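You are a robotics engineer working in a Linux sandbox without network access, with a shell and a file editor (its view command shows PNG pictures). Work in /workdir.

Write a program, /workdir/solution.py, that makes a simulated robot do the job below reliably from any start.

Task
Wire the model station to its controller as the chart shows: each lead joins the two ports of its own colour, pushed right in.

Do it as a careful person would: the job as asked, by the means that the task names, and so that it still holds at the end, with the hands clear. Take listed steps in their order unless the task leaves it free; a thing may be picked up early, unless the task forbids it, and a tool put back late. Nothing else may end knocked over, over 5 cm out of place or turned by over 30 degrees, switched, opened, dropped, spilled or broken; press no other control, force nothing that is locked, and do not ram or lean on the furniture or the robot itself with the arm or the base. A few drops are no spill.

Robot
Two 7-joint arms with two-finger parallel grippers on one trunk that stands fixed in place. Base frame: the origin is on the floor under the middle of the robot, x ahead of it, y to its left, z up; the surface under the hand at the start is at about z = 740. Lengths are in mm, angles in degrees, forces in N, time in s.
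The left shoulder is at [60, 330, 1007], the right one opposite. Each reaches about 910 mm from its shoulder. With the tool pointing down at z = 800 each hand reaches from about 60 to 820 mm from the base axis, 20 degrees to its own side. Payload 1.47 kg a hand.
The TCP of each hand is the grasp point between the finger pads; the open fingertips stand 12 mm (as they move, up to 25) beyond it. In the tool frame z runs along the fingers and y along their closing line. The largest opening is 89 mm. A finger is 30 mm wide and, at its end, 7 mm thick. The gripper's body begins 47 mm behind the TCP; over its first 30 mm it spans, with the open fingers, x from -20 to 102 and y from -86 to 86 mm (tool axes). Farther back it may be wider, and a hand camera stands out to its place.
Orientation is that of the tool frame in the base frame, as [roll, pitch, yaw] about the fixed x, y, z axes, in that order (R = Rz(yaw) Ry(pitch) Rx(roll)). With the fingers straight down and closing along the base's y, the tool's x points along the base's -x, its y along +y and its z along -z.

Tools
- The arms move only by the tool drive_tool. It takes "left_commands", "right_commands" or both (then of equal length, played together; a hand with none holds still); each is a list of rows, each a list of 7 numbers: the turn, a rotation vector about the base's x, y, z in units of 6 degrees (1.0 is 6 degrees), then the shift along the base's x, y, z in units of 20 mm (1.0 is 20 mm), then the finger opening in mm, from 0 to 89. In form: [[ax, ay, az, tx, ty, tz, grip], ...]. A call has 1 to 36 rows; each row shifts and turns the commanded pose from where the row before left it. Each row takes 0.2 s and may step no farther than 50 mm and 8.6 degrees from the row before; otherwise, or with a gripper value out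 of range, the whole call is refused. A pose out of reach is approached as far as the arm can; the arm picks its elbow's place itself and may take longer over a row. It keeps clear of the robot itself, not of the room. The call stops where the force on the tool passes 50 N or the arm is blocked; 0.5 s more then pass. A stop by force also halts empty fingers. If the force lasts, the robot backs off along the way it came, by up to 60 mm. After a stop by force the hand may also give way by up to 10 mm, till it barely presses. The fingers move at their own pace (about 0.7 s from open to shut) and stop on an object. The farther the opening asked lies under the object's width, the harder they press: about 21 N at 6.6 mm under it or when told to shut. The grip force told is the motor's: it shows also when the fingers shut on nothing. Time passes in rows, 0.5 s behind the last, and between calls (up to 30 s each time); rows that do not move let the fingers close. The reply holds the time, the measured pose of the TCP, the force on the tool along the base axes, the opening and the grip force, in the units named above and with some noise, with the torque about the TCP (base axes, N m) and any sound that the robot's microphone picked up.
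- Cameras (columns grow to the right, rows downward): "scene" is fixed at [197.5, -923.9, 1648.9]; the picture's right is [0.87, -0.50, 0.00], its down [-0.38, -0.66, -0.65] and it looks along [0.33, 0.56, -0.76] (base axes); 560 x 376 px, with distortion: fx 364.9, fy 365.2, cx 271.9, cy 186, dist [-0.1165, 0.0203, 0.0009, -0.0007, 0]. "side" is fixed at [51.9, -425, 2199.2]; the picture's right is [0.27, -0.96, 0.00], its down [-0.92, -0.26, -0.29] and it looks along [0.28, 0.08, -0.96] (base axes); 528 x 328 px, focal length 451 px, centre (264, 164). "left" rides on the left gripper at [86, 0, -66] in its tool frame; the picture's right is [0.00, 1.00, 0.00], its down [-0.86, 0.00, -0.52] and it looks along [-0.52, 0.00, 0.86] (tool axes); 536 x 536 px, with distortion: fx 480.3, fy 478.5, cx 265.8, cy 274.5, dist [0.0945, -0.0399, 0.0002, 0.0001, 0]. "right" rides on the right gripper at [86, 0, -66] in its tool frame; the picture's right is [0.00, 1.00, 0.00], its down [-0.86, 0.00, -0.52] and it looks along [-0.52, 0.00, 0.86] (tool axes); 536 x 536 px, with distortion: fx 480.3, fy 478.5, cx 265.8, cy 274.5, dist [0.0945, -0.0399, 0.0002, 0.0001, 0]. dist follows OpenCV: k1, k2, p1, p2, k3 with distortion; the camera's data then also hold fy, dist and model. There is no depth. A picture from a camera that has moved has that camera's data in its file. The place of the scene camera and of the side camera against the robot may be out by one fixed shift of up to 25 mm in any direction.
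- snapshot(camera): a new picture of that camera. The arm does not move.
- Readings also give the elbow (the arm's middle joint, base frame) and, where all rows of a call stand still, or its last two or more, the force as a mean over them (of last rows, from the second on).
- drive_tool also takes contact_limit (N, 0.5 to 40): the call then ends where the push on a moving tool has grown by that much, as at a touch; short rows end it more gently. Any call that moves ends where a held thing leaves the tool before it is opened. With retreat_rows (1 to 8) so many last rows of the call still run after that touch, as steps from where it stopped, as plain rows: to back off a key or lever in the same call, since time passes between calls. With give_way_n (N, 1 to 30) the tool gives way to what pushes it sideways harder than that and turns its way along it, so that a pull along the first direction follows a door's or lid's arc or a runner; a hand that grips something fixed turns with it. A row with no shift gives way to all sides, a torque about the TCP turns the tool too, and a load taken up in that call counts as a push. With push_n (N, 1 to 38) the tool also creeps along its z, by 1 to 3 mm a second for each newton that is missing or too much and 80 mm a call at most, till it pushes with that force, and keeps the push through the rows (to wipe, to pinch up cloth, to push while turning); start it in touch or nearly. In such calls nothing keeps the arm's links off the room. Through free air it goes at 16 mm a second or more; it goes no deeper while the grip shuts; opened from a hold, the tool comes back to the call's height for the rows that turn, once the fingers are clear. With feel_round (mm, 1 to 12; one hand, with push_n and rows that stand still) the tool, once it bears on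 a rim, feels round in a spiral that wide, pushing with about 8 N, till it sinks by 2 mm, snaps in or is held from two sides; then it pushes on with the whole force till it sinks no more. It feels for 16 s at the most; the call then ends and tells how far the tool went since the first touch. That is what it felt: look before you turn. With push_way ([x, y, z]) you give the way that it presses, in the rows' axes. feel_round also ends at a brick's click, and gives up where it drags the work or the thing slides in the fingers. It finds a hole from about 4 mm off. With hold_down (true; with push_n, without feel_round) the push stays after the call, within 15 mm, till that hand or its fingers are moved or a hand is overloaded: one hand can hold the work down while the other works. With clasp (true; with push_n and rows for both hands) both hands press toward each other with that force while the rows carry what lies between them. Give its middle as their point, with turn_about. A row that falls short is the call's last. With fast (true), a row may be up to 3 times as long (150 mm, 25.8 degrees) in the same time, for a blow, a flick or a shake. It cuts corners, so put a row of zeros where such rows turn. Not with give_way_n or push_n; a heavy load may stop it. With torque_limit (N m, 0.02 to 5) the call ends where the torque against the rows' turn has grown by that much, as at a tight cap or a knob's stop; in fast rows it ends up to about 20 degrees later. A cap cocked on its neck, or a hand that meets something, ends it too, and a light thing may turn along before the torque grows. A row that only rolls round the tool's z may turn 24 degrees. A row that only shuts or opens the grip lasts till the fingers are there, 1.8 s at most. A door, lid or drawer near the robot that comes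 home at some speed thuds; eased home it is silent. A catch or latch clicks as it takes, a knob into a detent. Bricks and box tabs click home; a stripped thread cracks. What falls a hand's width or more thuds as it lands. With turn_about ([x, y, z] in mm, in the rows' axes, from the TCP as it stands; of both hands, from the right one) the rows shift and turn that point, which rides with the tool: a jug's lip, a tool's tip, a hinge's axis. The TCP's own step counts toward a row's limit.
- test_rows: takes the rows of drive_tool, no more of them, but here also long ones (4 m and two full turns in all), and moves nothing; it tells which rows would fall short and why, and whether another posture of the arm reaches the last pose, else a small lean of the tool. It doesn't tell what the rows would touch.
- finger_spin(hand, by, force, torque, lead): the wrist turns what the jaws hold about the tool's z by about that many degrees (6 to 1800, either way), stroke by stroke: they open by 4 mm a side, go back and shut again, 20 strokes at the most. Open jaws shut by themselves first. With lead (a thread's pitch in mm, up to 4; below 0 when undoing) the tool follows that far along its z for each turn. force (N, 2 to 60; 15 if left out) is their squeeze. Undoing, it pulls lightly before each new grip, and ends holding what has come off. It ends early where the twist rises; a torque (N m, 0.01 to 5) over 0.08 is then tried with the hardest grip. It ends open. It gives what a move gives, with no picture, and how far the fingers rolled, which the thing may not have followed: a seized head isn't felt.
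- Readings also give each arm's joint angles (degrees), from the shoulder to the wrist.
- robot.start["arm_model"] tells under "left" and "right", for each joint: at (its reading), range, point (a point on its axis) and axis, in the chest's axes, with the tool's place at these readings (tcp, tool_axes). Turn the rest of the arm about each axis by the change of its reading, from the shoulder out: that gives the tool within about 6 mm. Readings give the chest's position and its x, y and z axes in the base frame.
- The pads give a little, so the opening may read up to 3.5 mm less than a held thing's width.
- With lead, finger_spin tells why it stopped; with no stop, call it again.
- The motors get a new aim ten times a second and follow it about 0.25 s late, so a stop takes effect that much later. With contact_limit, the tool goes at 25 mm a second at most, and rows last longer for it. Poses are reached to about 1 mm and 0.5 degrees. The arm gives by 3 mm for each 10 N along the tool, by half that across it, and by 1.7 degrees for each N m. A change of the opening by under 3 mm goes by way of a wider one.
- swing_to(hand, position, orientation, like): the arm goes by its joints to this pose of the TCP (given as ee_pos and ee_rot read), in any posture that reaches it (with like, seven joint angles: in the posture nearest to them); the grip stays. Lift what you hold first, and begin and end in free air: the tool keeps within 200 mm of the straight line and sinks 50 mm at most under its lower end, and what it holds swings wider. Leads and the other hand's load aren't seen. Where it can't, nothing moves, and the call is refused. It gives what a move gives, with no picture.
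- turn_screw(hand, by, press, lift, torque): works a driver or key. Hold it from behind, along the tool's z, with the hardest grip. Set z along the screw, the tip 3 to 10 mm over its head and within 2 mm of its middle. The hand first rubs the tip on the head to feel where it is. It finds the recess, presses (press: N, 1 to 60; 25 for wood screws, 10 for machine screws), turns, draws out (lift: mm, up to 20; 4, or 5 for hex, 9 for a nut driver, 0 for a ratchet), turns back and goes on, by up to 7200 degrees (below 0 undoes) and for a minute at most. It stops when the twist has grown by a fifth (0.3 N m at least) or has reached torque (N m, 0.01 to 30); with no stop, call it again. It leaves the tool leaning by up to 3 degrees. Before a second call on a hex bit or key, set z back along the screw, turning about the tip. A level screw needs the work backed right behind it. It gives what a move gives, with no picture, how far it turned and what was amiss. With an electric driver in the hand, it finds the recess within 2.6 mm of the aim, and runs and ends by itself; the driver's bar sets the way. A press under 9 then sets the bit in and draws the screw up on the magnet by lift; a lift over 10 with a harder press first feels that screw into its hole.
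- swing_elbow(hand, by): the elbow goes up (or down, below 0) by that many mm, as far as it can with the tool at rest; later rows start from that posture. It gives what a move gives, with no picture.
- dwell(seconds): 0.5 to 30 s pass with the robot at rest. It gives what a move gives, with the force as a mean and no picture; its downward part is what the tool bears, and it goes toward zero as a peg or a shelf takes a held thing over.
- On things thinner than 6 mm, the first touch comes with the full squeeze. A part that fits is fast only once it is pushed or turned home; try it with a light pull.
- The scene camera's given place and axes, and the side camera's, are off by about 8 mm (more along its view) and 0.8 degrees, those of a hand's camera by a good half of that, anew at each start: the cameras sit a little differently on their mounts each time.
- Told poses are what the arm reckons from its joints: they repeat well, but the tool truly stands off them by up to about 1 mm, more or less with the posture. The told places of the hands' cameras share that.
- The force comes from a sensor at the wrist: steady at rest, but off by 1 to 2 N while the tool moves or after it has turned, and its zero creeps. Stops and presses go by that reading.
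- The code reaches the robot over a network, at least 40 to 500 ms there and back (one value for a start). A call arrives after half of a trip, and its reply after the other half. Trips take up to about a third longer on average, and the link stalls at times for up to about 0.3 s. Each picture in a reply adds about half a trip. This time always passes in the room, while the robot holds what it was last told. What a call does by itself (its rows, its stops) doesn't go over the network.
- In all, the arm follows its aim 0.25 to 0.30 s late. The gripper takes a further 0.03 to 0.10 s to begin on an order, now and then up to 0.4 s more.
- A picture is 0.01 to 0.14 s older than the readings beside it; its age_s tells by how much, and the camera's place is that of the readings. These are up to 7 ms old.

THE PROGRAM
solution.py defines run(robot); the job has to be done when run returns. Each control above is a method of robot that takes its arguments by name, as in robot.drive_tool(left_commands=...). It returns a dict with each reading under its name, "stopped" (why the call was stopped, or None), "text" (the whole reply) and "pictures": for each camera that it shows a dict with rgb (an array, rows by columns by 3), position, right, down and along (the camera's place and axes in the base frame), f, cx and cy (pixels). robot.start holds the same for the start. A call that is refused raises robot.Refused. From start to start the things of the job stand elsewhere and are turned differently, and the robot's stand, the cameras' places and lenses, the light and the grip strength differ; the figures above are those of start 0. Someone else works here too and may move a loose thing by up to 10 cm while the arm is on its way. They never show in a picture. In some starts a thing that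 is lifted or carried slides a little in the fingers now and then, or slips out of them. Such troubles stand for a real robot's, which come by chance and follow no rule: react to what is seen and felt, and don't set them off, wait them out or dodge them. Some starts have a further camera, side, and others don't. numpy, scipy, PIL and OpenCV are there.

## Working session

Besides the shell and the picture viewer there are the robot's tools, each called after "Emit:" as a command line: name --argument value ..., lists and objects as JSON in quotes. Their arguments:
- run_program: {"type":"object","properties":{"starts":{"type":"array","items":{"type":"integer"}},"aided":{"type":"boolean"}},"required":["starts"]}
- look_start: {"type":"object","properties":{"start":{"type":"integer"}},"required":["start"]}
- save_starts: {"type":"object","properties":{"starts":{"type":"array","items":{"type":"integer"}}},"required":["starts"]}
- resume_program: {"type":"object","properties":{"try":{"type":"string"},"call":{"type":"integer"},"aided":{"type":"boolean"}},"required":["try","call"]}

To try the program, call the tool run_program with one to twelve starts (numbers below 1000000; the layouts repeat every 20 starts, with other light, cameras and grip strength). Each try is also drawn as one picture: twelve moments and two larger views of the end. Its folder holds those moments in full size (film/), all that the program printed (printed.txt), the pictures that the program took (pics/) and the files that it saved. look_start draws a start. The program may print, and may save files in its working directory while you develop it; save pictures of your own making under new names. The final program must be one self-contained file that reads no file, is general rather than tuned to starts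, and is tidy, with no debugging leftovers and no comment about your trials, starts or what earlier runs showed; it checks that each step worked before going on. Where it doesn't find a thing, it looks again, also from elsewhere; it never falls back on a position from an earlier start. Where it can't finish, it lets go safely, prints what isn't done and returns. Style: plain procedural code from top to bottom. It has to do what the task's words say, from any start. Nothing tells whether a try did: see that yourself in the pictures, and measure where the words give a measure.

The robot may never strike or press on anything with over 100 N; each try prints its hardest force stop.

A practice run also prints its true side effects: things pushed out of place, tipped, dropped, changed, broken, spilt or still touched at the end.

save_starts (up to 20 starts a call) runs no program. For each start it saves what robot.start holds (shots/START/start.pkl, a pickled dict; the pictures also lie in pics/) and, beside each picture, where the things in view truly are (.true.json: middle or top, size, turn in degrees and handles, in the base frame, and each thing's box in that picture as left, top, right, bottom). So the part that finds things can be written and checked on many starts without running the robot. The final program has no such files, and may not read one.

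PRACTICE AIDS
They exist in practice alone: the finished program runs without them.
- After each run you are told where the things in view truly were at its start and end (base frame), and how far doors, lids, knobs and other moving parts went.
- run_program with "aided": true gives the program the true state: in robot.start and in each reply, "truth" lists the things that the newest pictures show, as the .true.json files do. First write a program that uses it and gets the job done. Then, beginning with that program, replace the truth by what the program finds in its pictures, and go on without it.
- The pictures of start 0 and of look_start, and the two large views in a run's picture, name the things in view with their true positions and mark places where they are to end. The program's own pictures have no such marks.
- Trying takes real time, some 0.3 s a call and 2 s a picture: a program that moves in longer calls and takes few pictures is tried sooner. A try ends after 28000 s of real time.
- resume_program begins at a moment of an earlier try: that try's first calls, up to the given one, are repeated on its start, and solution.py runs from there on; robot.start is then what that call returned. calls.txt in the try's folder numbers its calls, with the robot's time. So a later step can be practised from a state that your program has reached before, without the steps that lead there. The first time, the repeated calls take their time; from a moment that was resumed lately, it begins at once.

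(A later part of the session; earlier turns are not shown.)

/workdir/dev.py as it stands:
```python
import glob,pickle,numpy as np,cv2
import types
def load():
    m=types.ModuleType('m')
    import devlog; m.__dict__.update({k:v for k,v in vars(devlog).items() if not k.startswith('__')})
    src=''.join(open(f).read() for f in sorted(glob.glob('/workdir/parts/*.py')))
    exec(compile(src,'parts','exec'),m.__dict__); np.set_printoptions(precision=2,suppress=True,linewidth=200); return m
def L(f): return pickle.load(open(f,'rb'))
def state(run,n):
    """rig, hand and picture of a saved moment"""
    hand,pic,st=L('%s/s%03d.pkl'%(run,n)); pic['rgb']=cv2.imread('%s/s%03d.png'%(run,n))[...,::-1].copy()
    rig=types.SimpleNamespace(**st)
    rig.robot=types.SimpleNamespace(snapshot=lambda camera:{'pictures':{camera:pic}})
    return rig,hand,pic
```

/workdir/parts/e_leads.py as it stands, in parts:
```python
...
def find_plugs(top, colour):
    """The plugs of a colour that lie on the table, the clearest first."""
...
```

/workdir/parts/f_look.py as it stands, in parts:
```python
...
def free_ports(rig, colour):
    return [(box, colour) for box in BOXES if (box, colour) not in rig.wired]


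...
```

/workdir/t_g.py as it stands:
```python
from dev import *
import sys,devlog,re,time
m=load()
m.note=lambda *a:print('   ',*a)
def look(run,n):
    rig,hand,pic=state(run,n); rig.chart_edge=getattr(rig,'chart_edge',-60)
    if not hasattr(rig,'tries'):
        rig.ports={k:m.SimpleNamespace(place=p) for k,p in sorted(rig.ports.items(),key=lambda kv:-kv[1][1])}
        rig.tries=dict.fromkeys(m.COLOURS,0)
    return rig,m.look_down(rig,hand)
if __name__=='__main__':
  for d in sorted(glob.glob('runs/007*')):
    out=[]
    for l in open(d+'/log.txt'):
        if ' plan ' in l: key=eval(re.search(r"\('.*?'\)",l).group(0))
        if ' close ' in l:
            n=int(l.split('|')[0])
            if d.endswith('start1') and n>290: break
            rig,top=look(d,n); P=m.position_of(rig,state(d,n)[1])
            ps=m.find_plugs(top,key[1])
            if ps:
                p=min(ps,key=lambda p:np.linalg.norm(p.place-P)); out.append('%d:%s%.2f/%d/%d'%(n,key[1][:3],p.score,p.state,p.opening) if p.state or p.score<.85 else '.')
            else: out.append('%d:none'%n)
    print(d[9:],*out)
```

```bash
cd /workdir && cat parts/e_*.py parts/f_*.py
```

```text
# ---------------------------------------------------------------- leads

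PLUG_Z = TABLE_Z + 6
BODY = (-17.5, 11.5)      # ends of a plug's body along its pin's way, from the plug's middle
HALF_PLUG = 25.5
CABLE = 540.0
HALF_WIDTH = 6.0
GRIP = 9.0                # the TCP's place behind the middle of a held plug
FINGER = 7.0
FREE, AMONG_CABLES, BLOCKED = range(3)
TINTS = {"table": (0, 0), "plain": (-0.15, -0.24), "red": (0.6, -0.15), "yellow": (0, 0.75),
         "green": (-0.75, 0.2), "blue": (-0.42, -0.62)}     # log red/green and log green/blue against the table's


def tint_of(image):
    return image[..., :2] - image[..., 1:]


def grown(mask, radius):
    """A mask widened by so many pixels."""
    return cv2.distanceTransform(np.uint8(~mask), cv2.DIST_L2, 5) <= radius


def local_mean(values, mask, radius):
    blurred = [cv2.blur(cv2.blur(np.float32(layer), (radius, radius)), (radius, radius))
               for layer in (np.where(mask, values, 0), mask)]
    return blurred[0] / np.maximum(blurred[1], 1e-4)


def top_picture(view, blinds=()):
    """The view laid out at the height of lying plugs, one pixel to the millimetre, and the place of its first pixel.
    Each blind is a set of points whose hull is left out."""
    image = log_colour(view.rgb)
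    height, width = image.shape[:2]
    image[int(0.9 * height):] = np.nan
    for points in blinds:
        hull = cv2.convexHull(np.int32(project(view, points)))
        image[cv2.fillConvexPoly(np.zeros((height, width), np.uint8), hull, 1) > 0] = np.nan
    level = np.array([0, 0, PLUG_Z])
    corners = np.array([meet(view, (u, v), level, UP)[:2] for u in (0, width) for v in (0, 0.9 * height)])
    origin, end = np.floor(corners.min(0)) - 35, corners.max(0) + 35
    y, x = np.mgrid[origin[1]:end[1], origin[0]:end[0]]
    return sample(image, project(view, np.stack([x, y, np.full_like(x, PLUG_Z)], -1)), np.nan), origin


def read_table(image, origin, table_tint):
    """Which places of a top picture are table, and which show each colour of lead."""
    seen = ~np.isnan(image[..., 0])
    tint = cv2.GaussianBlur(np.nan_to_num(tint_of(image) - table_tint), (0, 0), 0.7)
    light = np.nan_to_num(image.mean(2))
    redder, yellower = cv2.GaussianBlur(tint, (0, 0), 1.5).transpose(2, 0, 1)
    bare = seen & (np.abs(redder - 0.4 * yellower) < 0.06) & (np.abs(yellower) < 0.11)
    bare = grown(~grown(~bare, 4), 4)
    table = seen & ~grown(~grown(bare, 30), 30)
    light -= local_mean(light, bare, 41)
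    tint -= np.stack([local_mean(layer, bare, 41) for layer in tint.transpose(2, 0, 1)], -1)
    nearest = np.argmin([((tint - known) ** 2).sum(2) for known in TINTS.values()], axis=0)
    masks = {name: table & (nearest == index) for index, name in enumerate(TINTS)}
    coloured = masks["red"] | masks["yellow"] | masks["green"] | masks["blue"]
    greyer = -3 * (tint @ [0.53, 0.85])
    white = (light > -0.15) & (greyer + light > 0.6)
    furrow = cv2.morphologyEx(light, cv2.MORPH_BLACKHAT, np.ones((11, 11), np.uint8)) > 0.3
    black = (light < -0.15) & (greyer - light > np.where(furrow & ~grown(white, 3), 0.55, 0.9))
    broad = grown(~grown(~(seen & ~table), 8), 16)
    plain = table & ~grown(coloured, 2.5) & ~broad
    masks["white"], masks["black"] = plain & white, plain & black
    masks = {name: masks[name] for name in COLOURS}
    return SimpleNamespace(origin=origin, seen=seen, table=table, masks=masks,
                           taken=np.any(list(masks.values()), 0) | ~table)


def block(origin, axes, *spans):
    """Points all over the surface of a box that spans so far along three axes."""
    grid = np.stack(np.meshgrid(*[np.linspace(*span, 6) for span in spans]), -1).reshape(-1, 3)
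    return origin + grid @ np.array(axes).T


def finger_blinds(position, axes, opening):
    """Points round each finger."""
    pad, tip = opening / 2 - 2.5, np.interp(opening, [30, OPEN], [27, 14])
    return [np.vstack([block(position, axes, (-17, 17), (side * pad, side * (pad + 12)), (-30, tip)),
                       block(position, axes, (-17, 17), (side * pad, side * (pad + 38)), (-40, tip - 20))])
            for side in (-1, 1)]


def plug_pattern():
    """Points around a plug that points along x, with weights that favour its colour on it and not beside it."""
    along, across = [axis.ravel() for axis in np.mgrid[-45:34:1.5, -10.5:11:1.5]]
    taper = np.interp(along, [-HALF_PLUG - 1, -HALF_PLUG, BODY[0] - 0.1, BODY[0]], [2, 2.5, 4, HALF_WIDTH])
    body = (np.abs(across) < taper) & (along > -HALF_PLUG) & (along < BODY[1] + 1)
    cable = (np.abs(across) < 2) & (along <= -HALF_PLUG)
    ahead = (along > BODY[1] + 2.5) & ((np.abs(across) > 2.5) | (along > HALF_PLUG + 2))
    beside = ((np.abs(across) > taper + 1.5) & (along > -HALF_PLUG - 6)) | ahead
    weights = 0.8 * body / body.sum() + 0.2 * cable / cable.sum() - 1.0 * beside / beside.sum()
    return np.stack([along, across], 1)[weights != 0], weights[weights != 0]


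def placed(points, middles, headings):
    """Points given along and across a heading, for each middle and each heading."""
    cos, sin = np.cos(np.radians(headings))[:, None], np.sin(np.radians(headings))[:, None]
    turned = np.stack([cos * points[:, 0] - sin * points[:, 1], sin * points[:, 0] + cos * points[:, 1]], -1)
    return np.asarray(middles)[:, None, None] + turned


def find_plugs(top, colour):
    """The plugs of a colour that lie on the table, the clearest first."""
    mask = top.masks[colour].copy()
    points, weights = plug_pattern()
    plugs, tried = [], np.zeros_like(mask)
    for _ in range(6):
        depth = cv2.distanceTransform(np.uint8(mask), cv2.DIST_L2, 5)
        thickness = cv2.GaussianBlur(depth, (0, 0), 3) * (depth > 3.4) * ~tried
        if not thickness.any():
            break
        middle = np.array(np.unravel_index(thickness.argmax(), mask.shape)[::-1], float)
        heading, soft = 0.0, cv2.GaussianBlur(np.float32(mask), (0, 0), 1.0)
        for reach, step, swivel, swivel_step in ((15, 3, 180, 10), (3, 1, 9, 3), (1, 0.5, 2, 1)):
            middles = middle + np.mgrid[-reach:reach + 0.01:step, -reach:reach + 0.01:step].reshape(2, -1).T
            headings = heading + np.arange(-swivel, swivel + 0.01, swivel_step)
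            scores = sample(soft, placed(points, middles, headings)) @ weights
            best = np.unravel_index(scores.argmax(), scores.shape)
            middle, heading = middles[best[0]], headings[best[1]]
        outline = footprint(top, middle + top.origin, heading, (-HALF_PLUG, BODY[1] + 3), HALF_WIDTH + 1)
        tried |= outline
        tried[np.unravel_index(thickness.argmax(), mask.shape)] = True
        if scores.max() > 0.78 and top.table[outline].mean() > 0.95:
            mask &= ~outline
            place = np.append(middle + top.origin, PLUG_Z)
            opening, state = surroundings(top, colour, place, heading)
            plugs.append(SimpleNamespace(colour=colour, place=place, heading=wrap(heading), score=scores.max(),
                                         opening=opening, state=state))
    return sorted(plugs, key=lambda plug: -plug.score)


def value_at(top, layer, points):
    """A layer of a top picture read at places on the table; zero outside the picture."""
    return sample(np.float32(layer), np.asarray(points)[None, ..., :2] - top.origin)[0]


def footprint(top, place, heading, length, half_width):
    """Mask of a rectangle that lies along a heading."""
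    corners = np.array([[length[0], -half_width], [length[1], -half_width],
                        [length[1], half_width], [length[0], half_width]])
    corners = placed(corners, [place[:2] - top.origin], np.array([heading]))[0, 0]
    return cv2.fillConvexPoly(np.zeros(top.seen.shape, np.uint8), np.int32(np.round(corners)), 1) > 0


def surroundings(top, colour, place, heading):
    """How wide the fingers best come down round a plug, and whether it lies free, among cables, or blocked."""
    foreign = np.any([top.masks[other] for other in COLOURS if other != colour], 0)
    others = (foreign | top.masks[colour]) & ~footprint(top, place, heading, (-60, 40), HALF_WIDTH + 3)
    in_way = {opening: others & footprint(top, place, heading, (-GRIP - 16, -GRIP + 16), opening / 2 + FINGER + 1)
              for opening in (30, 24, 20)}
    thick = grown(~grown(~others, 4.5), 5.5)
    opening = min(in_way, key=lambda width: (in_way[width] * (1 + 9 * thick)).sum() // 12)
    covered = (foreign & footprint(top, place, heading, (BODY[0], BODY[1] - 3), 3)).sum() > 10
    if covered or (in_way[opening] & thick).sum() > 12:
        return opening, BLOCKED
    return opening, AMONG_CABLES if in_way[opening].sum() >= 12 else FREE


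def trace_of(top, colour):
    """Points every few millimetres along all that shows of a lead."""
    points = np.argwhere(top.masks[colour])[:, ::-1].astype(float)
    samples = points[np.unique(points // 7, axis=0, return_index=True)[1]]
    near = cdist(samples, points) < 5
    return near @ points / near.sum(1, keepdims=True) + top.origin


def cable_spots(top, colour):
    """Places where this colour's cable lies alone, each with its heading and the opening that there is room for."""
    points = np.argwhere(top.masks[colour])[:, ::-1]
    beside = np.mgrid[-17:18:2, -21:22:2].reshape(2, -1).T
    beside = beside[np.abs(beside[:, 1]) > 7]
    taken, spots = np.float32(top.taken), []
    for middle in trace_of(top, colour) - top.origin:
        near = points[np.linalg.norm(points - middle, axis=1) < 13]
        if len(near) < 30:
            continue
        spread, directions = np.linalg.eigh(np.cov(near.T))
        heading = heading_of(directions[:, 1])
        crowd = sample(taken, placed(beside, [middle], np.array([heading])), 1.0).ravel()
        openings = [opening for opening in (24, 14) if crowd[np.abs(beside[:, 1]) < opening / 2 + 10].sum() <= 2]
        if spread[1] > 40 and spread[0] < 5 and openings:
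            spots.append(SimpleNamespace(place=np.append(middle + top.origin, PLUG_Z), heading=heading,
                                         opening=openings[0]))
    return spots


def spots_along(tops, colour, ends):
    """All spots on a cable, each with the end that is nearest along the cable, how far that is,
    and its heading turned toward that end."""
    spots = [spot for top in tops for spot in cable_spots(top, colour)]
    points = np.vstack([[place[:2] for place in [spot.place for spot in spots] + ends]]
                       + [trace_of(top, colour) for top in tops])
    gaps = cdist(points, points) + 0.01
    distances, previous = dijkstra(gaps + 3 * np.maximum(gaps - 16, 0), return_predecessors=True,
                                   indices=len(spots) + np.arange(len(ends)))
    for index, spot in enumerate(spots):
        spot.end = int(distances[:, index].argmin())
        spot.distance, back = distances[spot.end, index], index
        while previous[spot.end, back] >= 0 and gaps[index, back] < 12:
            back = previous[spot.end, back]
        if (points[back] - points[index]) @ way(spot.heading)[:2] < 0:
            spot.heading = wrap(spot.heading + 180)
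    return spots


def room_at(tops, places):
    """How far places on the table are from anything that lies on it, and from its edge."""
    return np.max([value_at(top, cv2.distanceTransform(np.uint8(~top.taken), cv2.DIST_L2, 5), places)
                   for top in tops], 0)


def breaks_in(top, colour):
    """Into how many pieces the leads that lie over this one cut it."""
    sizes = cv2.connectedComponentsWithStats(np.uint8(top.masks[colour]))[2][1:, cv2.CC_STAT_AREA]
    return int((sizes > 80).sum())


# ---------------------------------------------------------------- looking

CHART_EDGE = 50.0         # the chart stands behind the board, so no farther left than this


def photograph(rig, hand):
    picture = command(rig, "snapshot", camera=hand)["pictures"][hand]
    dev_picture(rig, hand, picture)  # dev
    return picture


def go_look(rig, hand, position, heading, tilt=0.0, winding=None, opening=OPEN):
    """Bring an empty hand to a pose from which to look; tells whether it got there."""
    if winding is None:
        winding = easiest_winding(rig, hand, position, heading, tilt)
    if winding is None:
        return False
    take_turn(rig, hand)
    if abs(width_of(rig, hand) - opening) > 2:
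        keep_still(rig, hand, opening=opening)
    return swing(rig, hand, position, winding, tilt)


def picture_ports(rig, hand, stands):
    """Pictures across the table from these places, each with its camera also in the tool's frame."""
    shots = []
    for x, y in stands:
        if go_look(rig, hand, np.array([x, y, TABLE_Z + 240]), 0, 20):
            picture = photograph(rig, hand)
            shots.append((picture, in_tool_frame(picture, position_of(rig, hand), axes_of(rig, hand))))
    return shots


def sight_fingers(rig, hand, shots):
    """The open fingers as these shots show them, and the error of the camera's mount that they tell."""
    mount = {**shots[0][1], "position": np.mean([local["position"] for _, local in shots], 0)}
    fingers = find_fingers(mount, [picture["rgb"] for picture, _ in shots], width_of(rig, hand))
    return fingers, robust_fit(lambda error: finger_misfit(fingers, error), np.zeros(6))


def survey_ports(rig):
    """Find the twelve ports and calibrate the right hand's camera; tells whether all were found."""
    shots = []
    for x, shift in ((400, 0), (340, 90), (450, -60)):
        shots += picture_ports(rig, "right", [(x, y + shift) for y in (60, -140, -330, -520, -700)])
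        if not shots:
            continue
        pictures = [picture for picture, _ in shots]
        fingers, error = sight_fingers(rig, "right", shots)
        distances = x + np.array([100, 145, 190])
        places = port_row([disc.place for picture in pictures for disc in spot_discs(make_view(picture, error), distances)])
        note("survey", len(places), error)  # dev
        if len(places) == 2 * len(COLOURS):
            rig.errors["right"], places, sightings = fit_ports(pictures, fingers, error, places, 30)
            if all(any(discs) for discs in sightings):
                rig.ports, rig.facing = name_ports(places, sightings), row_heading(places)
                note("ports", rig.errors["right"], rig.facing, {key: port.place.round(1).tolist() for key, port in rig.ports.items()})  # dev
                return True
    return False


def calibrate_left(rig):
    """Calibrate the left hand's camera on its fingers and on the ports."""
    corner = on_board(rig, 0, 0, 0)
    shots = picture_ports(rig, "left", [corner[:2] + shift for shift in ((-110, 110), (-70, 30), (-150, -40))])
    if shots:
        fingers, error = sight_fingers(rig, "left", shots)
        rig.errors["left"] = fit_ports([picture for picture, _ in shots], fingers, error, port_places(rig), 0.3)[0]
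        note("left", error, rig.errors["left"])  # dev


def review_ports(rig):
    """Look along the ports again. Follow the board if it has moved, and reopen each port that shows empty."""
    shots = picture_ports(rig, "right", [on_board(rig, -125, left, 0)[:2] for left in (0, -180, -370, -550)])
    distances = port_places(rig)[:, 0].mean() + np.arange(-90, 91, 45)
    discs = [disc for picture, _ in shots for disc in spot_discs(make_view(picture, rig.errors["right"]), distances)]
    if not discs:
        return
    places = match_ports(list(rig.ports.values()), discs)
    moved = not np.allclose(places, port_places(rig))
    note("review", moved, np.abs(places - port_places(rig)).max(), len(discs))  # dev
    for (key, port), place in zip(rig.ports.items(), places):
        port.place = place
        scores = [disc.score for disc in discs if resembles(disc, port) and np.linalg.norm(disc.place - place) < 8]
        note("   ", key, key in rig.wired, np.round(100 * np.array(scores) / port.score)) if scores else None  # dev
        if scores and min(scores) > 0.9 * port.score:
            rig.wired.discard(key)
    if moved:
        rig.facing, rig.chart_edge = row_heading(places), CHART_EDGE
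        measure_chart(rig)


def port_places(rig):
    return np.array([port.place for port in rig.ports.values()])


def on_board(rig, depth, left, height):
    """The place so far behind the ports, left of the leftmost port and over the table."""
    corner = port_places(rig)[0]
    return np.append(corner[:2], TABLE_Z + height) + depth * way(rig.facing) + left * way(rig.facing + 90)


def board_coordinates(rig, points):
    """How far points lie behind the ports and left of the leftmost port."""
    offsets = np.asarray(points)[..., :2] - on_board(rig, 0, 0, 0)[:2]
    return offsets @ way(rig.facing)[:2], offsets @ way(rig.facing + 90)[:2]


def look_down(rig, hand):
    """What the hand's camera shows of the table from where it is."""
    view = make_view(photograph(rig, hand), rig.errors[hand])
    axes, corner = turn("z", rig.facing), on_board(rig, 0, 0, 0)
    right_end = board_coordinates(rig, port_places(rig))[1].min()
    blinds = finger_blinds(position_of(rig, hand), axes_of(rig, hand), width_of(rig, hand))
    blinds.append(block(corner, axes, (-23, 96), (53, right_end - 53), (0, 14)))
    blinds.append(block(corner, axes, (-2, 85), (31, right_end - 31), (10, 78)))
    blinds += [block(rig.ports[key].place, axes, (-42, 0), (-9, 9), (-8, 8)) for key in rig.wired]
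    image, origin = top_picture(view, blinds)
    depth, left = board_coordinates(rig, np.indices(image.shape[:2])[::-1].transpose(1, 2, 0) + origin)
    seen = ~np.isnan(image[..., 0])
    sure = seen & (depth > -260) & (left < 350) & ((depth < -30) | ((left > 60) & (depth < 300)))
    top = read_table(image, origin, np.median(tint_of(image[sure if sure.sum() > 2000 else seen]), 0))
    dev_top(rig, top)  # dev
    return top


def measure_chart(rig):
    """Find how far to the left the chart behind the board reaches."""
    lefts = np.arange(90, -101, -5)
    band = [[on_board(rig, depth, left, 0) for depth in range(125, 320, 10)] for left in lefts]
    for hand in ("left", "right"):
        if go_look(rig, hand, on_board(rig, 0, 50, 320), rig.facing - 5):
            top = look_down(rig, hand)
            blocked = lefts[value_at(top, top.table, band).min(1) < 0.5]
            rig.chart_edge = min(max(blocked, default=lefts[-1]) + 5, CHART_EDGE)
            note("chart", rig.chart_edge)  # dev
            return


def viewpoints(rig, round_number):
    """Hands, places and headings from which the whole table is seen, a little different in each round."""
    nudge = ((0, 0, 0), (30, 50, -30), (-30, -50, 20))[round_number % 3]
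    for hand, place, heading in (("right", (-165, -190, 310), 90), ("left", (0, 245, 340), 0),
                                 ("right", (-165, 20, 310), 90), ("right", (-165, -560, 310), 90),
                                 ("left", (-60, 330, 340), -30), ("right", (-165, -560, 310), -90)):
        yield hand, on_board(rig, *np.add(place, nudge)), rig.facing + heading


def free_ports(rig, colour):
    return [(box, colour) for box in BOXES if (box, colour) not in rig.wired]


def search(rig, colours, round_number):
    """Look over the table till all loose plugs of one of these leads are seen. Gives that lead, the uppermost
    if there are several; failing that, the one of which most was seen."""
    tops = []
    leads = [SimpleNamespace(colour=colour, plugs=[], tops=tops, breaks=0) for colour in colours]
    for hand, position, heading in viewpoints(rig, round_number):
        if not go_look(rig, hand, position, heading):
            continue
        tops.append(look_down(rig, hand))
        for lead in leads:
            lead.breaks = max(lead.breaks, breaks_in(tops[-1], lead.colour))
            lead.plugs += [plug for plug in find_plugs(tops[-1], lead.colour)
                           if all(np.linalg.norm(plug.place - other.place) > 12 for other in lead.plugs)]
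            lead.plugs = sorted(lead.plugs, key=lambda plug: -plug.score)[:len(free_ports(rig, lead.colour))]
        note("search", hand, [(lead.colour, lead.breaks, [(*plug.place[:2].round().astype(int).tolist(), int(plug.heading), round(plug.score, 2), plug.state) for plug in lead.plugs]) for lead in leads if lead.plugs])  # dev
        whole = [lead for lead in leads if len(lead.plugs) == len(free_ports(rig, lead.colour))]
        if whole:
            return min(whole, key=lambda lead: (not at_hand(rig, lead),
                                                any(plug.state == BLOCKED for plug in lead.plugs), lead.breaks))
    return max(leads, key=lambda lead: (len(lead.plugs), sum(top.masks[lead.colour].sum() for top in tops)))


def at_hand(rig, lead):
    """Whether all loose plugs of a lead lie in front of the ports and not far from them."""
    if len(lead.plugs) < len(free_ports(rig, lead.colour)):
        return False
    depth, left = board_coordinates(rig, [plug.place for plug in lead.plugs])
    return bool((depth < -30).all() and (left < 320).all())
```

```bash
cd /workdir && cat parts/g_*.py parts/h_*.py; cat ed.py
```

```text
# ---------------------------------------------------------------- plugs

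FINGERTIP = 25.0          # nearly shut fingers reach so far beyond the TCP
GRIP_Z = TABLE_Z + FINGERTIP + 1.5
OVER_CABLES = 3.2         # so much higher, the fingertips pass over cables that lie on the table
SAG = 2.0                 # degrees by which the wrist yields to the push into a port
RUN_UP = 24.0             # a push into a port begins so far out
SEATED = BODY[1] + GRIP   # the TCP's distance from a port that the held plug is in


def has_room(rig, position, axes, opening=24):
    """Whether the hand can be here without meeting the board, the plugs and boxes on it, or the chart."""
    finger, knuckle = opening / 2 + 13, opening / 2 + 46
    points = np.vstack([block(position, axes, *spans) for spans in (
        ((-17, 17), (-finger, finger), (-47, FINGERTIP)), ((-22, 22), (-knuckle, knuckle), (-110, -47)),
        ((0, 105), (-48, 48), (-100, -47)), ((-50, 50), (-50, 50), (-300, -100)))])
    depth, left = board_coordinates(rig, points)
    obstacles = ((-24, 96, 53, 16), (-50, 0, 12, 52), (-3, 86, 33, 105), (105, np.inf, rig.chart_edge + 5, np.inf))
    return not any(((depth > front) & (depth < back) & (left < end) & (points[:, 2] < TABLE_Z + top)).any()
                   for front, back, end, top in obstacles)


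def strain_along(rig, hand, path, winding, tilt=0.0):
    """The arm's worst strain at these positions; infinite if one is out of reach."""
    worst = 0.0
    for position in path:
        found = posture(rig, hand, position, winding, tilt)
        if not found:
            return np.inf
        worst = max(worst, found.strain)
    return worst


def over_plug(plug, height):
    return at_height(plug.place - GRIP * way(plug.heading), height)


def before_port(rig, key, distance):
    """The TCP's place with the held plug in line with a port, so far short of being in."""
    return rig.ports[key].place - (SEATED + distance) * way(rig.facing) + (GRIP_Z - PLUG_Z) * UP


def beside_port(rig, key, side):
    """A place from which the camera sees a port past the held plug."""
    return at_height(before_port(rig, key, RUN_UP), TRAVEL_Z) + 46 * side * way(rig.facing + 90)


def plan_carry(rig, plug, key):
    """The hand and the windings with which a plug is best picked up and put in, or None."""
    low, high, axes = over_plug(plug, GRIP_Z), over_plug(plug, TRAVEL_Z), tool_axes(plug.heading)
    if not (has_room(rig, low, axes) and has_room(rig, high, axes, OPEN)):
        return None
    entry, plans = before_port(rig, key, -5), []
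    for hand in HANDS:
        picks = [(strain_along(rig, hand, [low, high], start), start) for start in windings(plug.heading)]
        path = [entry, at_height(entry, TRAVEL_Z - 25), beside_port(rig, key, -SIDE[hand])]
        for end in windings(rig.facing):
            strain = strain_along(rig, hand, path, end)
            plans += [(strain + pick + 1.5 * abs(end - start), hand, start, end) for pick, start in picks]
    cost, hand, start, end = min(plans)
    return SimpleNamespace(hand=hand, start=start, end=end) if np.isfinite(cost) else None


def let_go(rig, hand):
    keep_still(rig, hand, opening=24)
    rise(rig, hand, TRAVEL_Z)


def holds_plug(rig, hand):
    return -2.0 < width_of(rig, hand) - 2 * HALF_WIDTH < 1.5


def sight_plug(rig, plug, key):
    """Stand over a plug and look at it closely. Gives the plug as it lies now and a plan for it, or None."""
    for _ in range(3):
        plan = plan_carry(rig, plug, key)
        note("plan", key, plug.place.round(1), plug.heading, plan)  # dev
        if not plan or not go_look(rig, plan.hand, over_plug(plug, TRAVEL_Z), plug.heading, winding=plan.start):
            break
        seen = find_plugs(look_down(rig, plan.hand), plug.colour)
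        note("close", [(other.place[:2].round(1).tolist(), other.heading, round(other.score, 2), other.state, other.opening) for other in seen])  # dev
        if not seen:
            break
        expected, plug = plug, min(seen, key=lambda other: np.linalg.norm(other.place - plug.place))
        if np.linalg.norm(plug.place - expected.place) < 25 and abs(wrap(plug.heading - expected.heading)) < 10:
            plan.start += wrap(plug.heading - plan.start)
            return plug, plan
    return plug, None


def pick_plug(rig, hand, plug):
    """Take a plug off the table. Gives how much nearer to the fingertips than usual it is held, or None."""
    axes, place = tool_axes(plug.heading), over_plug(plug, GRIP_Z + (plug.state != FREE) * OVER_CABLES)
    if drive(rig, hand, place + (22 if plug.state == FREE else 50) * UP, axes, plug.opening):
        drive(rig, hand, place, axes, step=5, contact_limit=5)
    off = position_of(rig, hand) - place
    note("down", off, plug.opening, plug.state)  # dev
    if np.linalg.norm(off[:2]) < 3 and -3 < off[2] < 1.5:
        keep_still(rig, hand, opening=0)
        note("shut", width_of(rig, hand), force_on(rig, hand))  # dev
        if holds_plug(rig, hand):
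            if plug.state == FREE:
                rise(rig, hand, TRAVEL_Z)
            elif not draw(rig, hand, over_plug(plug, TRAVEL_Z)):
                lay_down(rig, hand)
            if holds_plug(rig, hand):
                return place[2] - GRIP_Z
    let_go(rig, hand)
    return None


def carry_plug(rig, hand, start, target, end):
    """Carry the held plug along the front of the boxes; tells whether it arrived in the hand."""
    here = position_of(rig, hand)
    if np.linalg.norm(target - here) > 200:
        midway = (here + target) / 2
        midway -= max(0, board_coordinates(rig, midway)[0] + 130) * way(rig.facing)
        swing(rig, hand, midway, (start + end) / 2)
    return holds_plug(rig, hand) and swing(rig, hand, target, end) and holds_plug(rig, hand)


def sight_port(rig, hand, key):
    """How far a port lies from where it is thought to be, by a picture from here; None if it does not show."""
    port = rig.ports[key]
    disc = measure_disc(make_view(photograph(rig, hand), rig.errors[hand]), port.place, rig.facing, 10)
    return disc.place - port.place if disc and resembles(disc, port) else None


def push_in(rig, hand, ready):
    """From just before a port, push the held plug in till it snaps and try it with a light pull; tells whether it is fast."""
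    forward, axes = way(rig.facing), tool_axes(rig.facing, SAG)
    drive(rig, hand, ready + 25 * UP, axes)
    drive(rig, hand, ready, axes, step=5, contact_limit=8)
    note("ready", position_of(rig, hand) - ready, width_of(rig, hand))  # dev
    if np.linalg.norm(position_of(rig, hand) - ready) > 3:
        return False
    for force, spiral, near_enough in ((16, 5, -1), (20, 1, 2)):
        if not holds_plug(rig, hand):
            return False
        reply = keep_still(rig, hand, rows=3, push_n=force, push_way=forward.tolist(), feel_round=spiral)
        pushed = position_of(rig, hand)
        short = RUN_UP - (pushed - ready) @ forward
        note("feel", force, "short %.1f" % short, pushed - ready, rig.now[hand + "_ee_rot"][1], "snap" in reply["text"], reply["text"].split("first touch:")[-1][:20].split("\n")[0], (reply["stopped"] or "")[30:70])  # dev
        if short > 7:
            return False
        if "snap" in reply["text"] or short < near_enough:
            drive(rig, hand, pushed - 3 * forward, step=1.5)
            gave = (pushed - position_of(rig, hand)) @ forward
            note("pull", "gave %.1f" % gave, force_on(rig, hand), width_of(rig, hand))  # dev
            drive(rig, hand, position_of(rig, hand) + 3 * forward, step=2)
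            if gave < 1.0 and holds_plug(rig, hand):
                return True
    return False


def lay_down(rig, hand):
    """Lower whatever the hand still holds to the table, and let go."""
    if width_of(rig, hand) > 1 and position_of(rig, hand)[2] > GRIP_Z + 8:
        drive(rig, hand, at_height(position_of(rig, hand), GRIP_Z + 4), step=5, contact_limit=4)
    let_go(rig, hand)


def put_back(rig, plug, plan):
    """Draw a plug that did not go in away from the boxes and lay it where it lay before."""
    hand = plan.hand
    clear = position_of(rig, hand) - 30 * way(rig.facing)
    if holds_plug(rig, hand) and drive(rig, hand, clear, step=5, contact_limit=13):
        rise(rig, hand, TRAVEL_Z)
        carry_plug(rig, hand, plan.end, over_plug(plug, TRAVEL_Z), plan.start)
        lay_down(rig, hand)
    else:
        let_go(rig, hand)


def wire_plug(rig, plug, plan, key):
    """Take a plug from the table to its port; tells whether it sits there."""
    hand = plan.hand
    raised = pick_plug(rig, hand, plug)
    if raised is None:
        return False
    offset, start = None, plan.start
    for side in (-SIDE[hand], SIDE[hand]):
        if offset is None and carry_plug(rig, hand, start, beside_port(rig, key, side), plan.end):
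            offset, start = sight_port(rig, hand, key), plan.end
            note("port offset", offset)  # dev
    dev_drop(rig, hand, key, keep_still)  # dev
    if offset is not None and push_in(rig, hand, before_port(rig, key, RUN_UP) + offset + raised * UP):
        let_go(rig, hand)
        rig.wired.add(key)
    else:
        put_back(rig, plug, plan)
    if offset is None or np.linalg.norm(offset) > 6:
        review_ports(rig)
    return key in rig.wired


# ---------------------------------------------------------------- cables

def holds_cable(rig, hand):
    return 1.0 < width_of(rig, hand) < 5.5


def touching(place, axes):
    """The TCP's place when the lowest part of the fingertips touches the table here."""
    return at_height(place, TABLE_Z) - axes @ [-13 * np.sign(axes[2, 0].round(2)), 0, FINGERTIP]


def approach(place, axes):
    """Where the hand first stands and looks, and where it then touches the table, to take a cable."""
    return [touching(place, axes) - distance * axes[:, 2] for distance in (115, 0)]


def cable_grips(rig, spots, distance):
    """The ways to take a cable about so far from its end, the best first. The hand leans where it has to stretch."""
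    options = sorted(product(spots, (0, 20)), key=lambda option: (
        abs(option[0].distance - distance) + 3 * (24 - option[0].opening) + option[1]))
    for spot, lean in options:
        if any(np.linalg.norm(spot.place - rig.ports[key].place) < 80 for key in rig.wired):
            continue
        for heading, hand in product((spot.heading, spot.heading + 180), ("left", "right")):
            tilt = lean * np.sign((spot.place - shoulder_of(rig, hand)) @ way(heading))
            path = approach(spot.place, tool_axes(heading, tilt))
            if has_room(rig, path[1], tool_axes(heading, tilt)):
                for winding in windings(heading):
                    if strain_along(rig, hand, path, winding, tilt) < 40:
                        yield SimpleNamespace(spot=spot, hand=hand, winding=winding, tilt=tilt)


def pick_cable(rig, colour, grip):
    """Take a cable off the table at or near a spot; tells whether the hand has it."""
    hand, place = grip.hand, grip.spot.place
    stand = approach(place, tool_axes(grip.winding, grip.tilt))[0]
    aside = stand + 50 * UP + 50 * way(rig.facing + 135)
    aside = aside if posture(rig, hand, aside, grip.winding, grip.tilt) else stand
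    if not (go_look(rig, hand, aside, grip.winding, grip.tilt, grip.winding, 24) and drive(rig, hand, stand)):
        return False
    spots = [spot for spot in cable_spots(look_down(rig, hand), colour)
             if np.linalg.norm(spot.place - place) < 25 and abs(wrap(2 * (spot.heading - grip.winding))) < 50]
    if not spots:
        return False
    spot = min(spots, key=lambda spot: np.linalg.norm(spot.place - place) - spot.opening)
    axes = tool_axes(grip.winding + wrap(2 * (spot.heading - grip.winding)) / 2, grip.tilt)
    bottom = touching(spot.place, axes)
    if drive(rig, hand, bottom + (16 if board_coordinates(rig, bottom)[1] > 30 else 50) * UP, axes, spot.opening):
        drive(rig, hand, bottom - 4.5 * UP, axes, step=3, contact_limit=4)
    note("touch", position_of(rig, hand) - bottom, spot)  # dev
    if position_of(rig, hand)[2] < bottom[2] + 2.5:
        drive(rig, hand, position_of(rig, hand) + 0.7 * UP)
        keep_still(rig, hand, opening=0)
        note("cable", width_of(rig, hand))  # dev
        if holds_cable(rig, hand):
            return True
    let_go(rig, hand)
    return False


def take_cable(rig, lead, spots, distance, plan_for):
    """Take a lead by its cable at a spot for which there is a plan. Gives the grip and the plan, or None twice."""
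    tried = []
    for grip in cable_grips(rig, spots, distance):
        plan = all(np.linalg.norm(grip.spot.place - place) > 35 for place in tried) and plan_for(rig, lead, grip)
        if plan:
            note("take", lead.colour, grip, plan)  # dev
            if pick_cable(rig, lead.colour, grip):
                return grip, plan
            tried.append(grip.spot.place)
            if len(tried) == 5:
                break
    return None, None


def loose_ends(lead):
    return [plug.place - HALF_PLUG * way(plug.heading) for plug in lead.plugs]


def plan_fetch(rig, lead, grip):
    """A way to lift a lead clear of the others and to lay it out in front of the board's left end, or None."""
    hand, place = grip.hand, grip.spot.place
    outward = at_height(place - shoulder_of(rig, hand), 0)
    inward = place - outward * (1 - min(1, 520 / np.linalg.norm(outward)))
    tops = [at_height(inward, TABLE_Z + height) for height in (450, 380, 300)]
    tops = [top for top in tops if strain_along(rig, hand, [top], grip.winding, grip.tilt) < 40]
    ends = loose_ends(lead) or [place + 200 * way(rig.facing)]
    turned = grip.winding + wrap(rig.facing + 90 - heading_of(np.mean(ends, 0) - place))
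    headings = sorted(rig.facing + np.array([0, 180, 360]), key=lambda heading: abs(heading - turned))
    depths = sorted((-165, -215, -115), key=lambda depth: -room_at(
        lead.tops, [on_board(rig, depth, left, 0) for left in (60, 100, 140)]).min().clip(max=50))
    for heading, depth, left in product(headings[:2], depths, (150, 190, 230)):
        path = [on_board(rig, depth, left + shift, height)
                for shift, height in ((120, 450), (40, 300), (-80, 300), (-300, 35))]
        if tops and strain_along(rig, hand, path, heading) < 40:
            return SimpleNamespace(top=tops[0], heading=heading, path=path)
    return None


def fetch_lead(rig, lead):
    """Lift a loose lead by its middle and lay it down with its plugs side by side."""
    spots = spots_along(lead.tops, lead.colour, loose_ends(lead) or [on_board(rig, 400, 250, 0)])
    grip, plan = take_cable(rig, lead, spots, CABLE / 2 - 15 * (rig.tries[lead.colour] // 3), plan_fetch)
    if not grip:
        return
    hand = grip.hand
    going = draw(rig, hand, position_of(rig, hand) + 30 * UP) and draw(rig, hand, plan.top)
    going = going and holds_cable(rig, hand) and swing(rig, hand, plan.path[0], plan.heading)
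    for point in plan.path[1:]:
        going = going and holds_cable(rig, hand) and drive(rig, hand, point, step=15)
    note("laid", going, width_of(rig, hand))  # dev
    if not going and holds_cable(rig, hand):
        draw(rig, hand, approach(grip.spot.place, axes_of(rig, hand))[0])
    lay_down(rig, hand)


def plan_shift(rig, lead, grip):
    """Where to draw a cable so that its loose plug comes to lie in the open and the cable stays slack, or None."""
    spot = grip.spot
    anchors = [rig.ports[key].place - 50 * way(rig.facing) for key in rig.wired if key[1] == lead.colour]
    reach = spot.distance + HALF_PLUG
    plug = lead.plugs[0].place if lead.plugs else spot.place + reach * way(spot.heading)
    targets = np.array([on_board(rig, depth, left, 6) for depth in range(-290, -100, 30) for left in range(-480, 200, 40)])
    trailing = np.linalg.norm(plug - targets, axis=1, keepdims=True) + 1e-6
    landings = targets + (plug - spot.place if reach < 110 else (plug - targets) * np.minimum(1, reach / trailing))
    travel = np.linalg.norm(targets - spot.place, axis=1)
    merit = room_at(lead.tops, landings).clip(max=45) - 0.04 * travel
    sound = ((travel > 60) & (room_at(lead.tops, targets) > 5) & (board_coordinates(rig, landings)[0] < -85)
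             & (cdist(targets, anchors).min(1) < CABLE - spot.distance - 70))
    for target in targets[sound][np.argsort(-merit[sound])][:12]:
        end = touching(target, tool_axes(grip.winding, grip.tilt)) + 10 * UP
        if strain_along(rig, grip.hand, [end], grip.winding, grip.tilt) < 40:
            return SimpleNamespace(end=end)
    return None


def shift_plug(rig, lead):
    """Draw the loose plug of a half-wired lead into the open by its cable."""
    anchors = [rig.ports[key].place - 40 * way(rig.facing) for key in rig.wired if key[1] == lead.colour]
    spots = spots_along(lead.tops, lead.colour, anchors + loose_ends(lead))
    for spot in spots:
        if spot.end == 0:
            spot.distance, spot.heading = max(CABLE - spot.distance, 45), spot.heading + 180
    grip, plan = take_cable(rig, lead, spots, 45 + 15 * (rig.tries[lead.colour] // 3), plan_shift)
    if grip:
        here = position_of(rig, grip.hand)
        going = draw(rig, grip.hand, here + 50 * UP) and draw(rig, grip.hand, plan.end + 20 * UP)
        note("shifted", going, width_of(rig, grip.hand))  # dev
        lay_down(rig, grip.hand)


# ---------------------------------------------------------------- the job

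def work_on(rig, lead):
    """Plug in what can be taken of a lead; if nothing can, or twice nothing came of it, lay the lead out better."""
    colour, keys = lead.colour, free_ports(rig, lead.colour)
    rig.tries[colour] += 1
    if rig.misses[colour] >= 2 or not (at_hand(rig, lead) if len(keys) == 2 else lead.plugs):
        rig.misses[colour] = 0
        return fetch_lead(rig, lead) if len(keys) == 2 else shift_plug(rig, lead)
    leftward = sum(way(plug.heading + 90) for plug in lead.plugs)
    for key, expected in zip(keys, sorted(lead.plugs, key=lambda plug: (plug.state, plug.place @ leftward))):
        plug, plan = sight_plug(rig, expected, key)
        if not plan or (plug.state == BLOCKED and rig.tries[colour] < 6) or not wire_plug(rig, plug, plan, key):
            rig.misses[colour] += key == keys[0]
            return
        rig.tries[colour] = rig.misses[colour] = 0


def wire_all(rig):
    """Work on the leads till all are in or none is worth another try. A lead once begun comes first."""
    for _ in range(60):
        ranks = {colour: (rig.tries[colour] // 5, len(free_ports(rig, colour)))
                 for colour in COLOURS if free_ports(rig, colour) and rig.tries[colour] < 15}
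        if not ranks:
            return
        first = [colour for colour in ranks if ranks[colour] == min(ranks.values())]
        lead = search(rig, first, max(rig.tries[colour] for colour in first))
        note("=== round", lead.colour, rig.tries[lead.colour], rig.misses[lead.colour])  # dev
        work_on(rig, lead)


def run(robot):
    rig = SimpleNamespace(
        robot=robot, now=dict(robot.start), model=robot.start["arm_model"],
        opening=dict.fromkeys(HANDS, OPEN), errors={hand: np.zeros(6) for hand in HANDS},
        ports={}, facing=0.0, chart_edge=CHART_EDGE, wired=set(),
        tries=dict.fromkeys(COLOURS, 0), misses=dict.fromkeys(COLOURS, 0))
    dev_begin(rig)  # dev
    try:
        if survey_ports(rig):
            calibrate_left(rig)
            measure_chart(rig)
            wire_all(rig)
            review_ports(rig)
            wire_all(rig)
    except robot.Refused as refusal:
        print(f"The robot refused a move: {refusal}")
        for hand in HANDS:
            let_go(rig, hand)
    dev_end(rig)  # dev
    for hand in HANDS:
        park(rig, hand)
    missing = [f"{colour} at the {box}" for box, colour in product(BOXES, COLOURS) if (box, colour) not in rig.wired]
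    print("Not plugged in: " + ", ".join(missing) if missing else "All six leads are plugged in.")
def sub(f,a,b,n=1):
    s=open('/workdir/parts/'+f).read(); assert s.count(a)>=1,(f,a); open('/workdir/parts/'+f,'w').write(s.replace(a,b) if n==0 else s.replace(a,b,n))
def fn(f,name,new):
    """replace a top-level function"""
    import re
    s=open('/workdir/parts/'+f).read(); a=s.index('def %s('%name)
    m=re.search(r'\n\n\n(?=\S)|\n*\Z',s[a:]); b=a+m.end()
    open('/workdir/parts/'+f,'w').write(s[:a]+(new.strip('\n')+'\n\n\n' if new.strip() else '')+s[b:])
```

```bash
cd /workdir && cat > t_h.py <<'EOF'
from t_g import *
import sys
def lead_of(run,ns,colour):
    tops=[];plugs=[]
    for n in ns:
        rig,top=look(run,n); tops.append(top)
        plugs+=[p for p in m.find_plugs(top,colour) if all(np.linalg.norm(p.place-o.place)>12 for o in plugs)]
    plugs=sorted(plugs,key=lambda p:-p.score)[:len(m.free_ports(rig,colour))]
    return rig,m.SimpleNamespace(colour=colour,plugs=plugs,tops=tops,breaks=0)
def fake_pick(rig,colour,grip): return False
m.pick_cable=fake_pick
for run,ns,c in (('runs/007_start5',None,'green'),('runs/007_start10',None,'black'),('runs/007_start1',None,'blue'),('runs/007_start8',None,'black')):
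    print(run); 
    for l in open(run+'/log.txt'):
        if ' search ' in l and c in l: print('  ',l[:220].strip())
EOF
OPENBLAS_NUM_THREADS=1 python3 t_h.py | cut -c1-230 | awk '/^runs/{n=0} n++<14'
```

```text
runs/007_start5
   141|302 search left [('black', 2, [(769, 357, 5, 0.86), (772, 318, 7, 0.84)]), ('yellow', 1, [(733, 164, -34, 0.93), (710, 131, -32, 0.91)]), ('green', 3, [(871, 151, 19, 0.9), (884, 114, 22, 0.88)])]
   197|432 search left [('black', 1, [(769, 358, 5, 0.87), (772, 318, 7, 0.83)]), ('green', 1, [(870, 151, 19, 0.91), (884, 114, 21, 0.88)])]
   253|563 search left [('green', 2, [(870, 150, 19, 0.91), (884, 114, 22, 0.88)])]
   259|580 search left [('green', 1, [(870, 152, 19, 0.92)])]
   262|588 search right [('green', 0, [(870, 152, 19, 0.92)])]
   264|592 search right [('green', 0, [(870, 152, 19, 0.92)])]
   267|601 search left [('green', 1, [(870, 152, 19, 0.92)])]
   270|614 search right [('green', 0, [(870, 152, 19, 0.92)])]
   275|629 search left [('green', 1, [(871, 151, 19, 0.9), (885, 114, 21, 0.86)])]
   281|646 search left [('green', 2, [(870, 150, 19, 0.92), (884, 114, 21, 0.89)])]
   301|704 search left [('green', 2, [(872, 151, 19, 0.9), (886, 114, 21, 0.87)])]
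   307|724 search left [('green', 2, [(870, 151, 19, 0.91), (884, 114, 21, 0.88)])]
   313|743 search left [('green', 1, [(870, 152, 19, 0.92)])]
runs/007_start10
   137|257 search left [('black', 3, [(896, 248, -36, 0.91), (872, 216, -35, 0.89)]), ('yellow', 1, [(846, -2, -12, 0.92), (839, -42, -11, 0.91)]), ('green', 1, [(750, 106, -4, 0.91), (749, 66, -2, 0.89)])]
   192|366 search left [('black', 3, [(872, 216, -35, 0.91), (896, 248, -36, 0.91)]), ('green', 1, [(750, 106, -3, 0.9), (748, 66, -1, 0.88)])]
   249|477 search left [('black', 3, [(896, 248, -37, 0.91), (872, 216, -35, 0.91)])]
   257|490 search left [('black', 2, [(897, 250, -37, 0.92), (874, 218, -35, 0.91)])]
   265|504 search left [('black', 2, [(870, 214, -34, 0.92)])]
   268|510 search right [('black', 0, [(870, 214, -34, 0.92)])]
   270|514 search right [('black', 0, [(870, 214, -34, 0.92)])]
   273|521 search left [('black', 0, [(870, 214, -34, 0.92)])]
   276|532 search right [('black', 0, [(870, 214, -34, 0.92)])]
   281|544 search left [('black', 3, [(872, 216, -35, 0.92), (896, 248, -36, 0.91)])]
   289|558 search left [('black', 2, [(898, 248, -36, 0.92), (874, 216, -34, 0.89)])]
   297|573 search left [('black', 2, [(872, 215, -34, 0.91)])]
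   300|579 search right [('black', 0, [(872, 215, -34, 0.91)])]
runs/007_start1
   23|38 search right [('red', 1, [(224, 60, 90, 0.95), (264, 60, 92, 0.93)]), ('white', 4, [(392, 117, 66, 0.94), (428, 100, 67, 0.92)]), ('blue', 5, [(348, 66, 90, 0.93), (308, 68, 88, 0.92)])]
   60|108 search right [('white', 3, [(392, 117, 66, 0.93), (428, 100, 67, 0.92)]), ('blue', 4, [(348, 67, 90, 0.92), (308, 69, 88, 0.91)])]
   98|176 search right [('blue', 3, [(340, -54, 93, 0.91), (359, -124, 69, 0.87)])]
   123|226 search right [('yellow', 1, [(306, 106, 86, 0.94), (409, 134, 75, 0.94)]), ('blue', 3, [(340, -55, 93, 0.91), (360, -124, 70, 0.74)])]
   160|290 search right [('blue', 1, [(340, -55, 95, 0.9), (362, -124, 74, 0.87)])]
   175|314 search right [('blue', 2, [(340, -54, 95, 0.92), (362, -122, 73, 0.88)])]
   193|360 search right [('blue', 3, [(410, -19, 100, 0.91), (402, 126, 45, 0.89)])]
   218|404 search right [('blue', 2, [(410, -19, 94, 0.91)])]
   231|427 search right [('blue', 3, [(410, -20, 94, 0.92)])]
   248|460 search right [('blue', 2, [(410, -18, 91, 0.91)])]
   263|485 search right [('blue', 1, [(412, -22, 92, 0.92)])]
   272|508 search right [('blue', 1, [(412, -23, 92, 0.91)])]
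   289|541 search right [('blue', 4, [(448, 67, 59, 0.92)])]
runs/007_start8
   138|266 search left [('black', 3, [(738, 83, 11, 0.89), (732, 122, 9, 0.88)]), ('yellow', 5, [(766, 17, -29, 0.95), (747, -18, -28, 0.93)]), ('green', 3, [(838, 102, 4, 0.92), (842, 62, 6, 0.91)])]
   153|310 search right [('black', 4, [(420, -91, 67, 0.82), (404, -45, 86, 0.8)])]
   171|348 search right [('black', 2, [(386, -46, 58, 0.83), (372, -98, 49, 0.82)]), ('yellow', 2, [(514, -48, 26, 0.8), (477, -64, 9, 0.7)])]
   189|389 search right [('black', 1, [(374, -56, 41, 0.93), (344, -95, 27, 0.75)])]
   210|440 search right [('black', 1, [(416, -274, 39, 0.71)])]
   214|447 search right [('black', 1, [(414, -277, 38, 0.71)])]
   218|454 search right [('black', 1, [(417, -272, 40, 0.74)])]
   222|461 search right [('black', 1, [(416, -274, 39, 0.72)])]
   226|468 search right [('black', 1, [(414, -277, 38, 0.71)])]
```

```bash
cd /workdir && cat > t_h.py <<'EOF'
from t_g import *
import sys
def lead_of(run,ns,colour):
    tops=[];plugs=[]
    for n in ns:
        rig,top=look(run,n); tops.append(top)
        plugs+=[p for p in m.find_plugs(top,colour) if all(np.linalg.norm(p.place-o.place)>12 for o in plugs)]
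    plugs=sorted(plugs,key=lambda p:-p.score)[:len(m.free_ports(rig,colour))]
    return rig,m.SimpleNamespace(colour=colour,plugs=plugs,tops=tops,breaks=0)
m.pick_cable=lambda rig,colour,grip: False
m.note=lambda *a:print('   ',a[0],a[1],a[2].hand,a[2].spot.place.round(),int(a[2].spot.distance),a[2].spot.opening,int(a[2].winding),a[2].tilt,{k:np.round(v).tolist() if k!='path' else np.round(v[0]).tolist() for k,v in vars(a[3]).items()})
for run,ns,c in (('runs/007_start5',[250,253],'green'),('runs/007_start10',[246,249],'black'),('runs/007_start1',[218],'blue'),('runs/007_start1',[98],'blue'),('runs/007_start8',[153],'black'),('runs/007_start8',[210],'black')):
    ns=[n for n in range(ns[0]-2,ns[-1]+1) if __import__('os').path.exists('%s/t%03d.png'%(run,n))]
    rig,lead=lead_of(run,ns,c); print(run,ns,len(m.free_ports(rig,c)),len(lead.plugs)); t=time.process_time()
    (m.fetch_lead if len(m.free_ports(rig,c))==2 else m.shift_plug)(rig,lead); print('  time',time.process_time()-t)
EOF
OPENBLAS_NUM_THREADS=1 python3 t_h.py | cut -c1-230
```

```text
runs/007_start5 [249, 253] 2 2
    take green left [704.  99. 746.] 149 24 201 -0.0 {'top': [549.0, 154.0, 1190.0], 'heading': 181.0, 'path': [346.0, 267.0, 1190.0]}
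    take green left [767. 119. 746.] 82 24 15 20.0 {'top': [558.0, 182.0, 1190.0], 'heading': 181.0, 'path': [346.0, 267.0, 1190.0]}
    take green left [802. 129. 746.] 46 24 14 20.0 {'top': [562.0, 194.0, 1190.0], 'heading': 181.0, 'path': [346.0, 267.0, 1190.0]}
  time 2.6931360219999996
runs/007_start10 [245, 249] 2 2
    take black left [696. 318. 746.] 267 24 181 -0.0 {'top': [580.0, 321.0, 1190.0], 'heading': 181.0, 'path': [336.0, 112.0, 1190.0]}
    take black left [814. 255. 746.] 43 24 325 20.0 {'top': [577.0, 278.0, 1190.0], 'heading': 181.0, 'path': [336.0, 112.0, 1190.0]}
    take black left [844. 236. 746.] 8 24 326 20.0 {'top': [576.0, 268.0, 1190.0], 'heading': 181.0, 'path': [336.0, 112.0, 1190.0]}
  time 2.0159321619999995
runs/007_start1 [216, 218] 1 1
    take blue left [413. -82. 746.] 37 14 90 -0.0 {'end': [372.0, -21.0, 775.0]}
    take blue left [412. -47. 746.] 2 14 94 -0.0 {'end': [341.0, -61.0, 775.0]}
    take blue left [ 308. -150.  746.] 333 24 93 -0.0 {'end': [339.0, -221.0, 775.0]}
    take blue left [ 327. -180.  746.] 370 24 149 -0.0 {'end': [399.0, -222.0, 775.0]}
    take blue left [ 337. -122.  746.] 375 24 171 -0.0 {'end': [399.0, -222.0, 775.0]}
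  time 1.099965404999999
runs/007_start1 [98] 2 2
    take blue left [ 329. -214.  746.] 70 24 83 -0.0 {'top': [290.0, -136.0, 1190.0], 'heading': 179.0, 'path': [352.0, 289.0, 1190.0]}
    take blue left [ 375. -193.  746.] 51 24 119 -0.0 {'top': [328.0, -116.0, 1190.0], 'heading': 179.0, 'path': [352.0, 289.0, 1190.0]}
    take blue left [342. -88. 746.] 8 24 92 -0.0 {'top': [342.0, -88.0, 1190.0], 'heading': 179.0, 'path': [352.0, 289.0, 1190.0]}
    take blue left [ 337. -179.  746.] 33 14 70 -0.0 {'top': [309.0, -127.0, 1190.0], 'heading': -1.0, 'path': [352.0, 289.0, 1190.0]}
  time 0.9160084510000015
runs/007_start8 [153] 2 2
    take black right [ 354. -328.  746.] 233 24 8 0.0 {'top': [354.0, -328.0, 1190.0], 'heading': 181.0, 'path': [289.0, 51.0, 1190.0]}
    take black left [ 333. -296.  746.] 198 24 74 -0.0 {'top': [268.0, -147.0, 1190.0], 'heading': 181.0, 'path': [288.0, 91.0, 1190.0]}
    take black left [ 381. -303.  746.] 194 24 74 -0.0 {'top': [295.0, -134.0, 1190.0], 'heading': 1.0, 'path': [288.0, 91.0, 1190.0]}
    take black left [ 348. -262.  746.] 160 24 62 -0.0 {'top': [287.0, -138.0, 1190.0], 'heading': 1.0, 'path': [288.0, 91.0, 1190.0]}
    take black left [ 383. -268.  746.] 159 24 90 -0.0 {'top': [307.0, -127.0, 1190.0], 'heading': 181.0, 'path': [288.0, 91.0, 1190.0]}
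  time 1.416272116
runs/007_start8 [208, 210] 1 0
    take black left [ 276. -340.  746.] 280 24 109 -0.0 {'end': [339.0, -138.0, 775.0]}
    take black right [ 307. -357.  746.] 316 24 186 -0.0 {'end': [342.0, -298.0, 775.0]}
    take black left [ 300. -308.  746.] 330 24 183 -0.0 {'end': [341.0, -258.0, 775.0]}
    take black right [ 341. -342.  746.] 354 24 216 -0.0 {'end': [403.0, -336.0, 775.0]}
    take black left [ 335. -306.  746.] 365 24 185 -0.0 {'end': [371.0, -257.0, 775.0]}
  time 1.670617351999999
```

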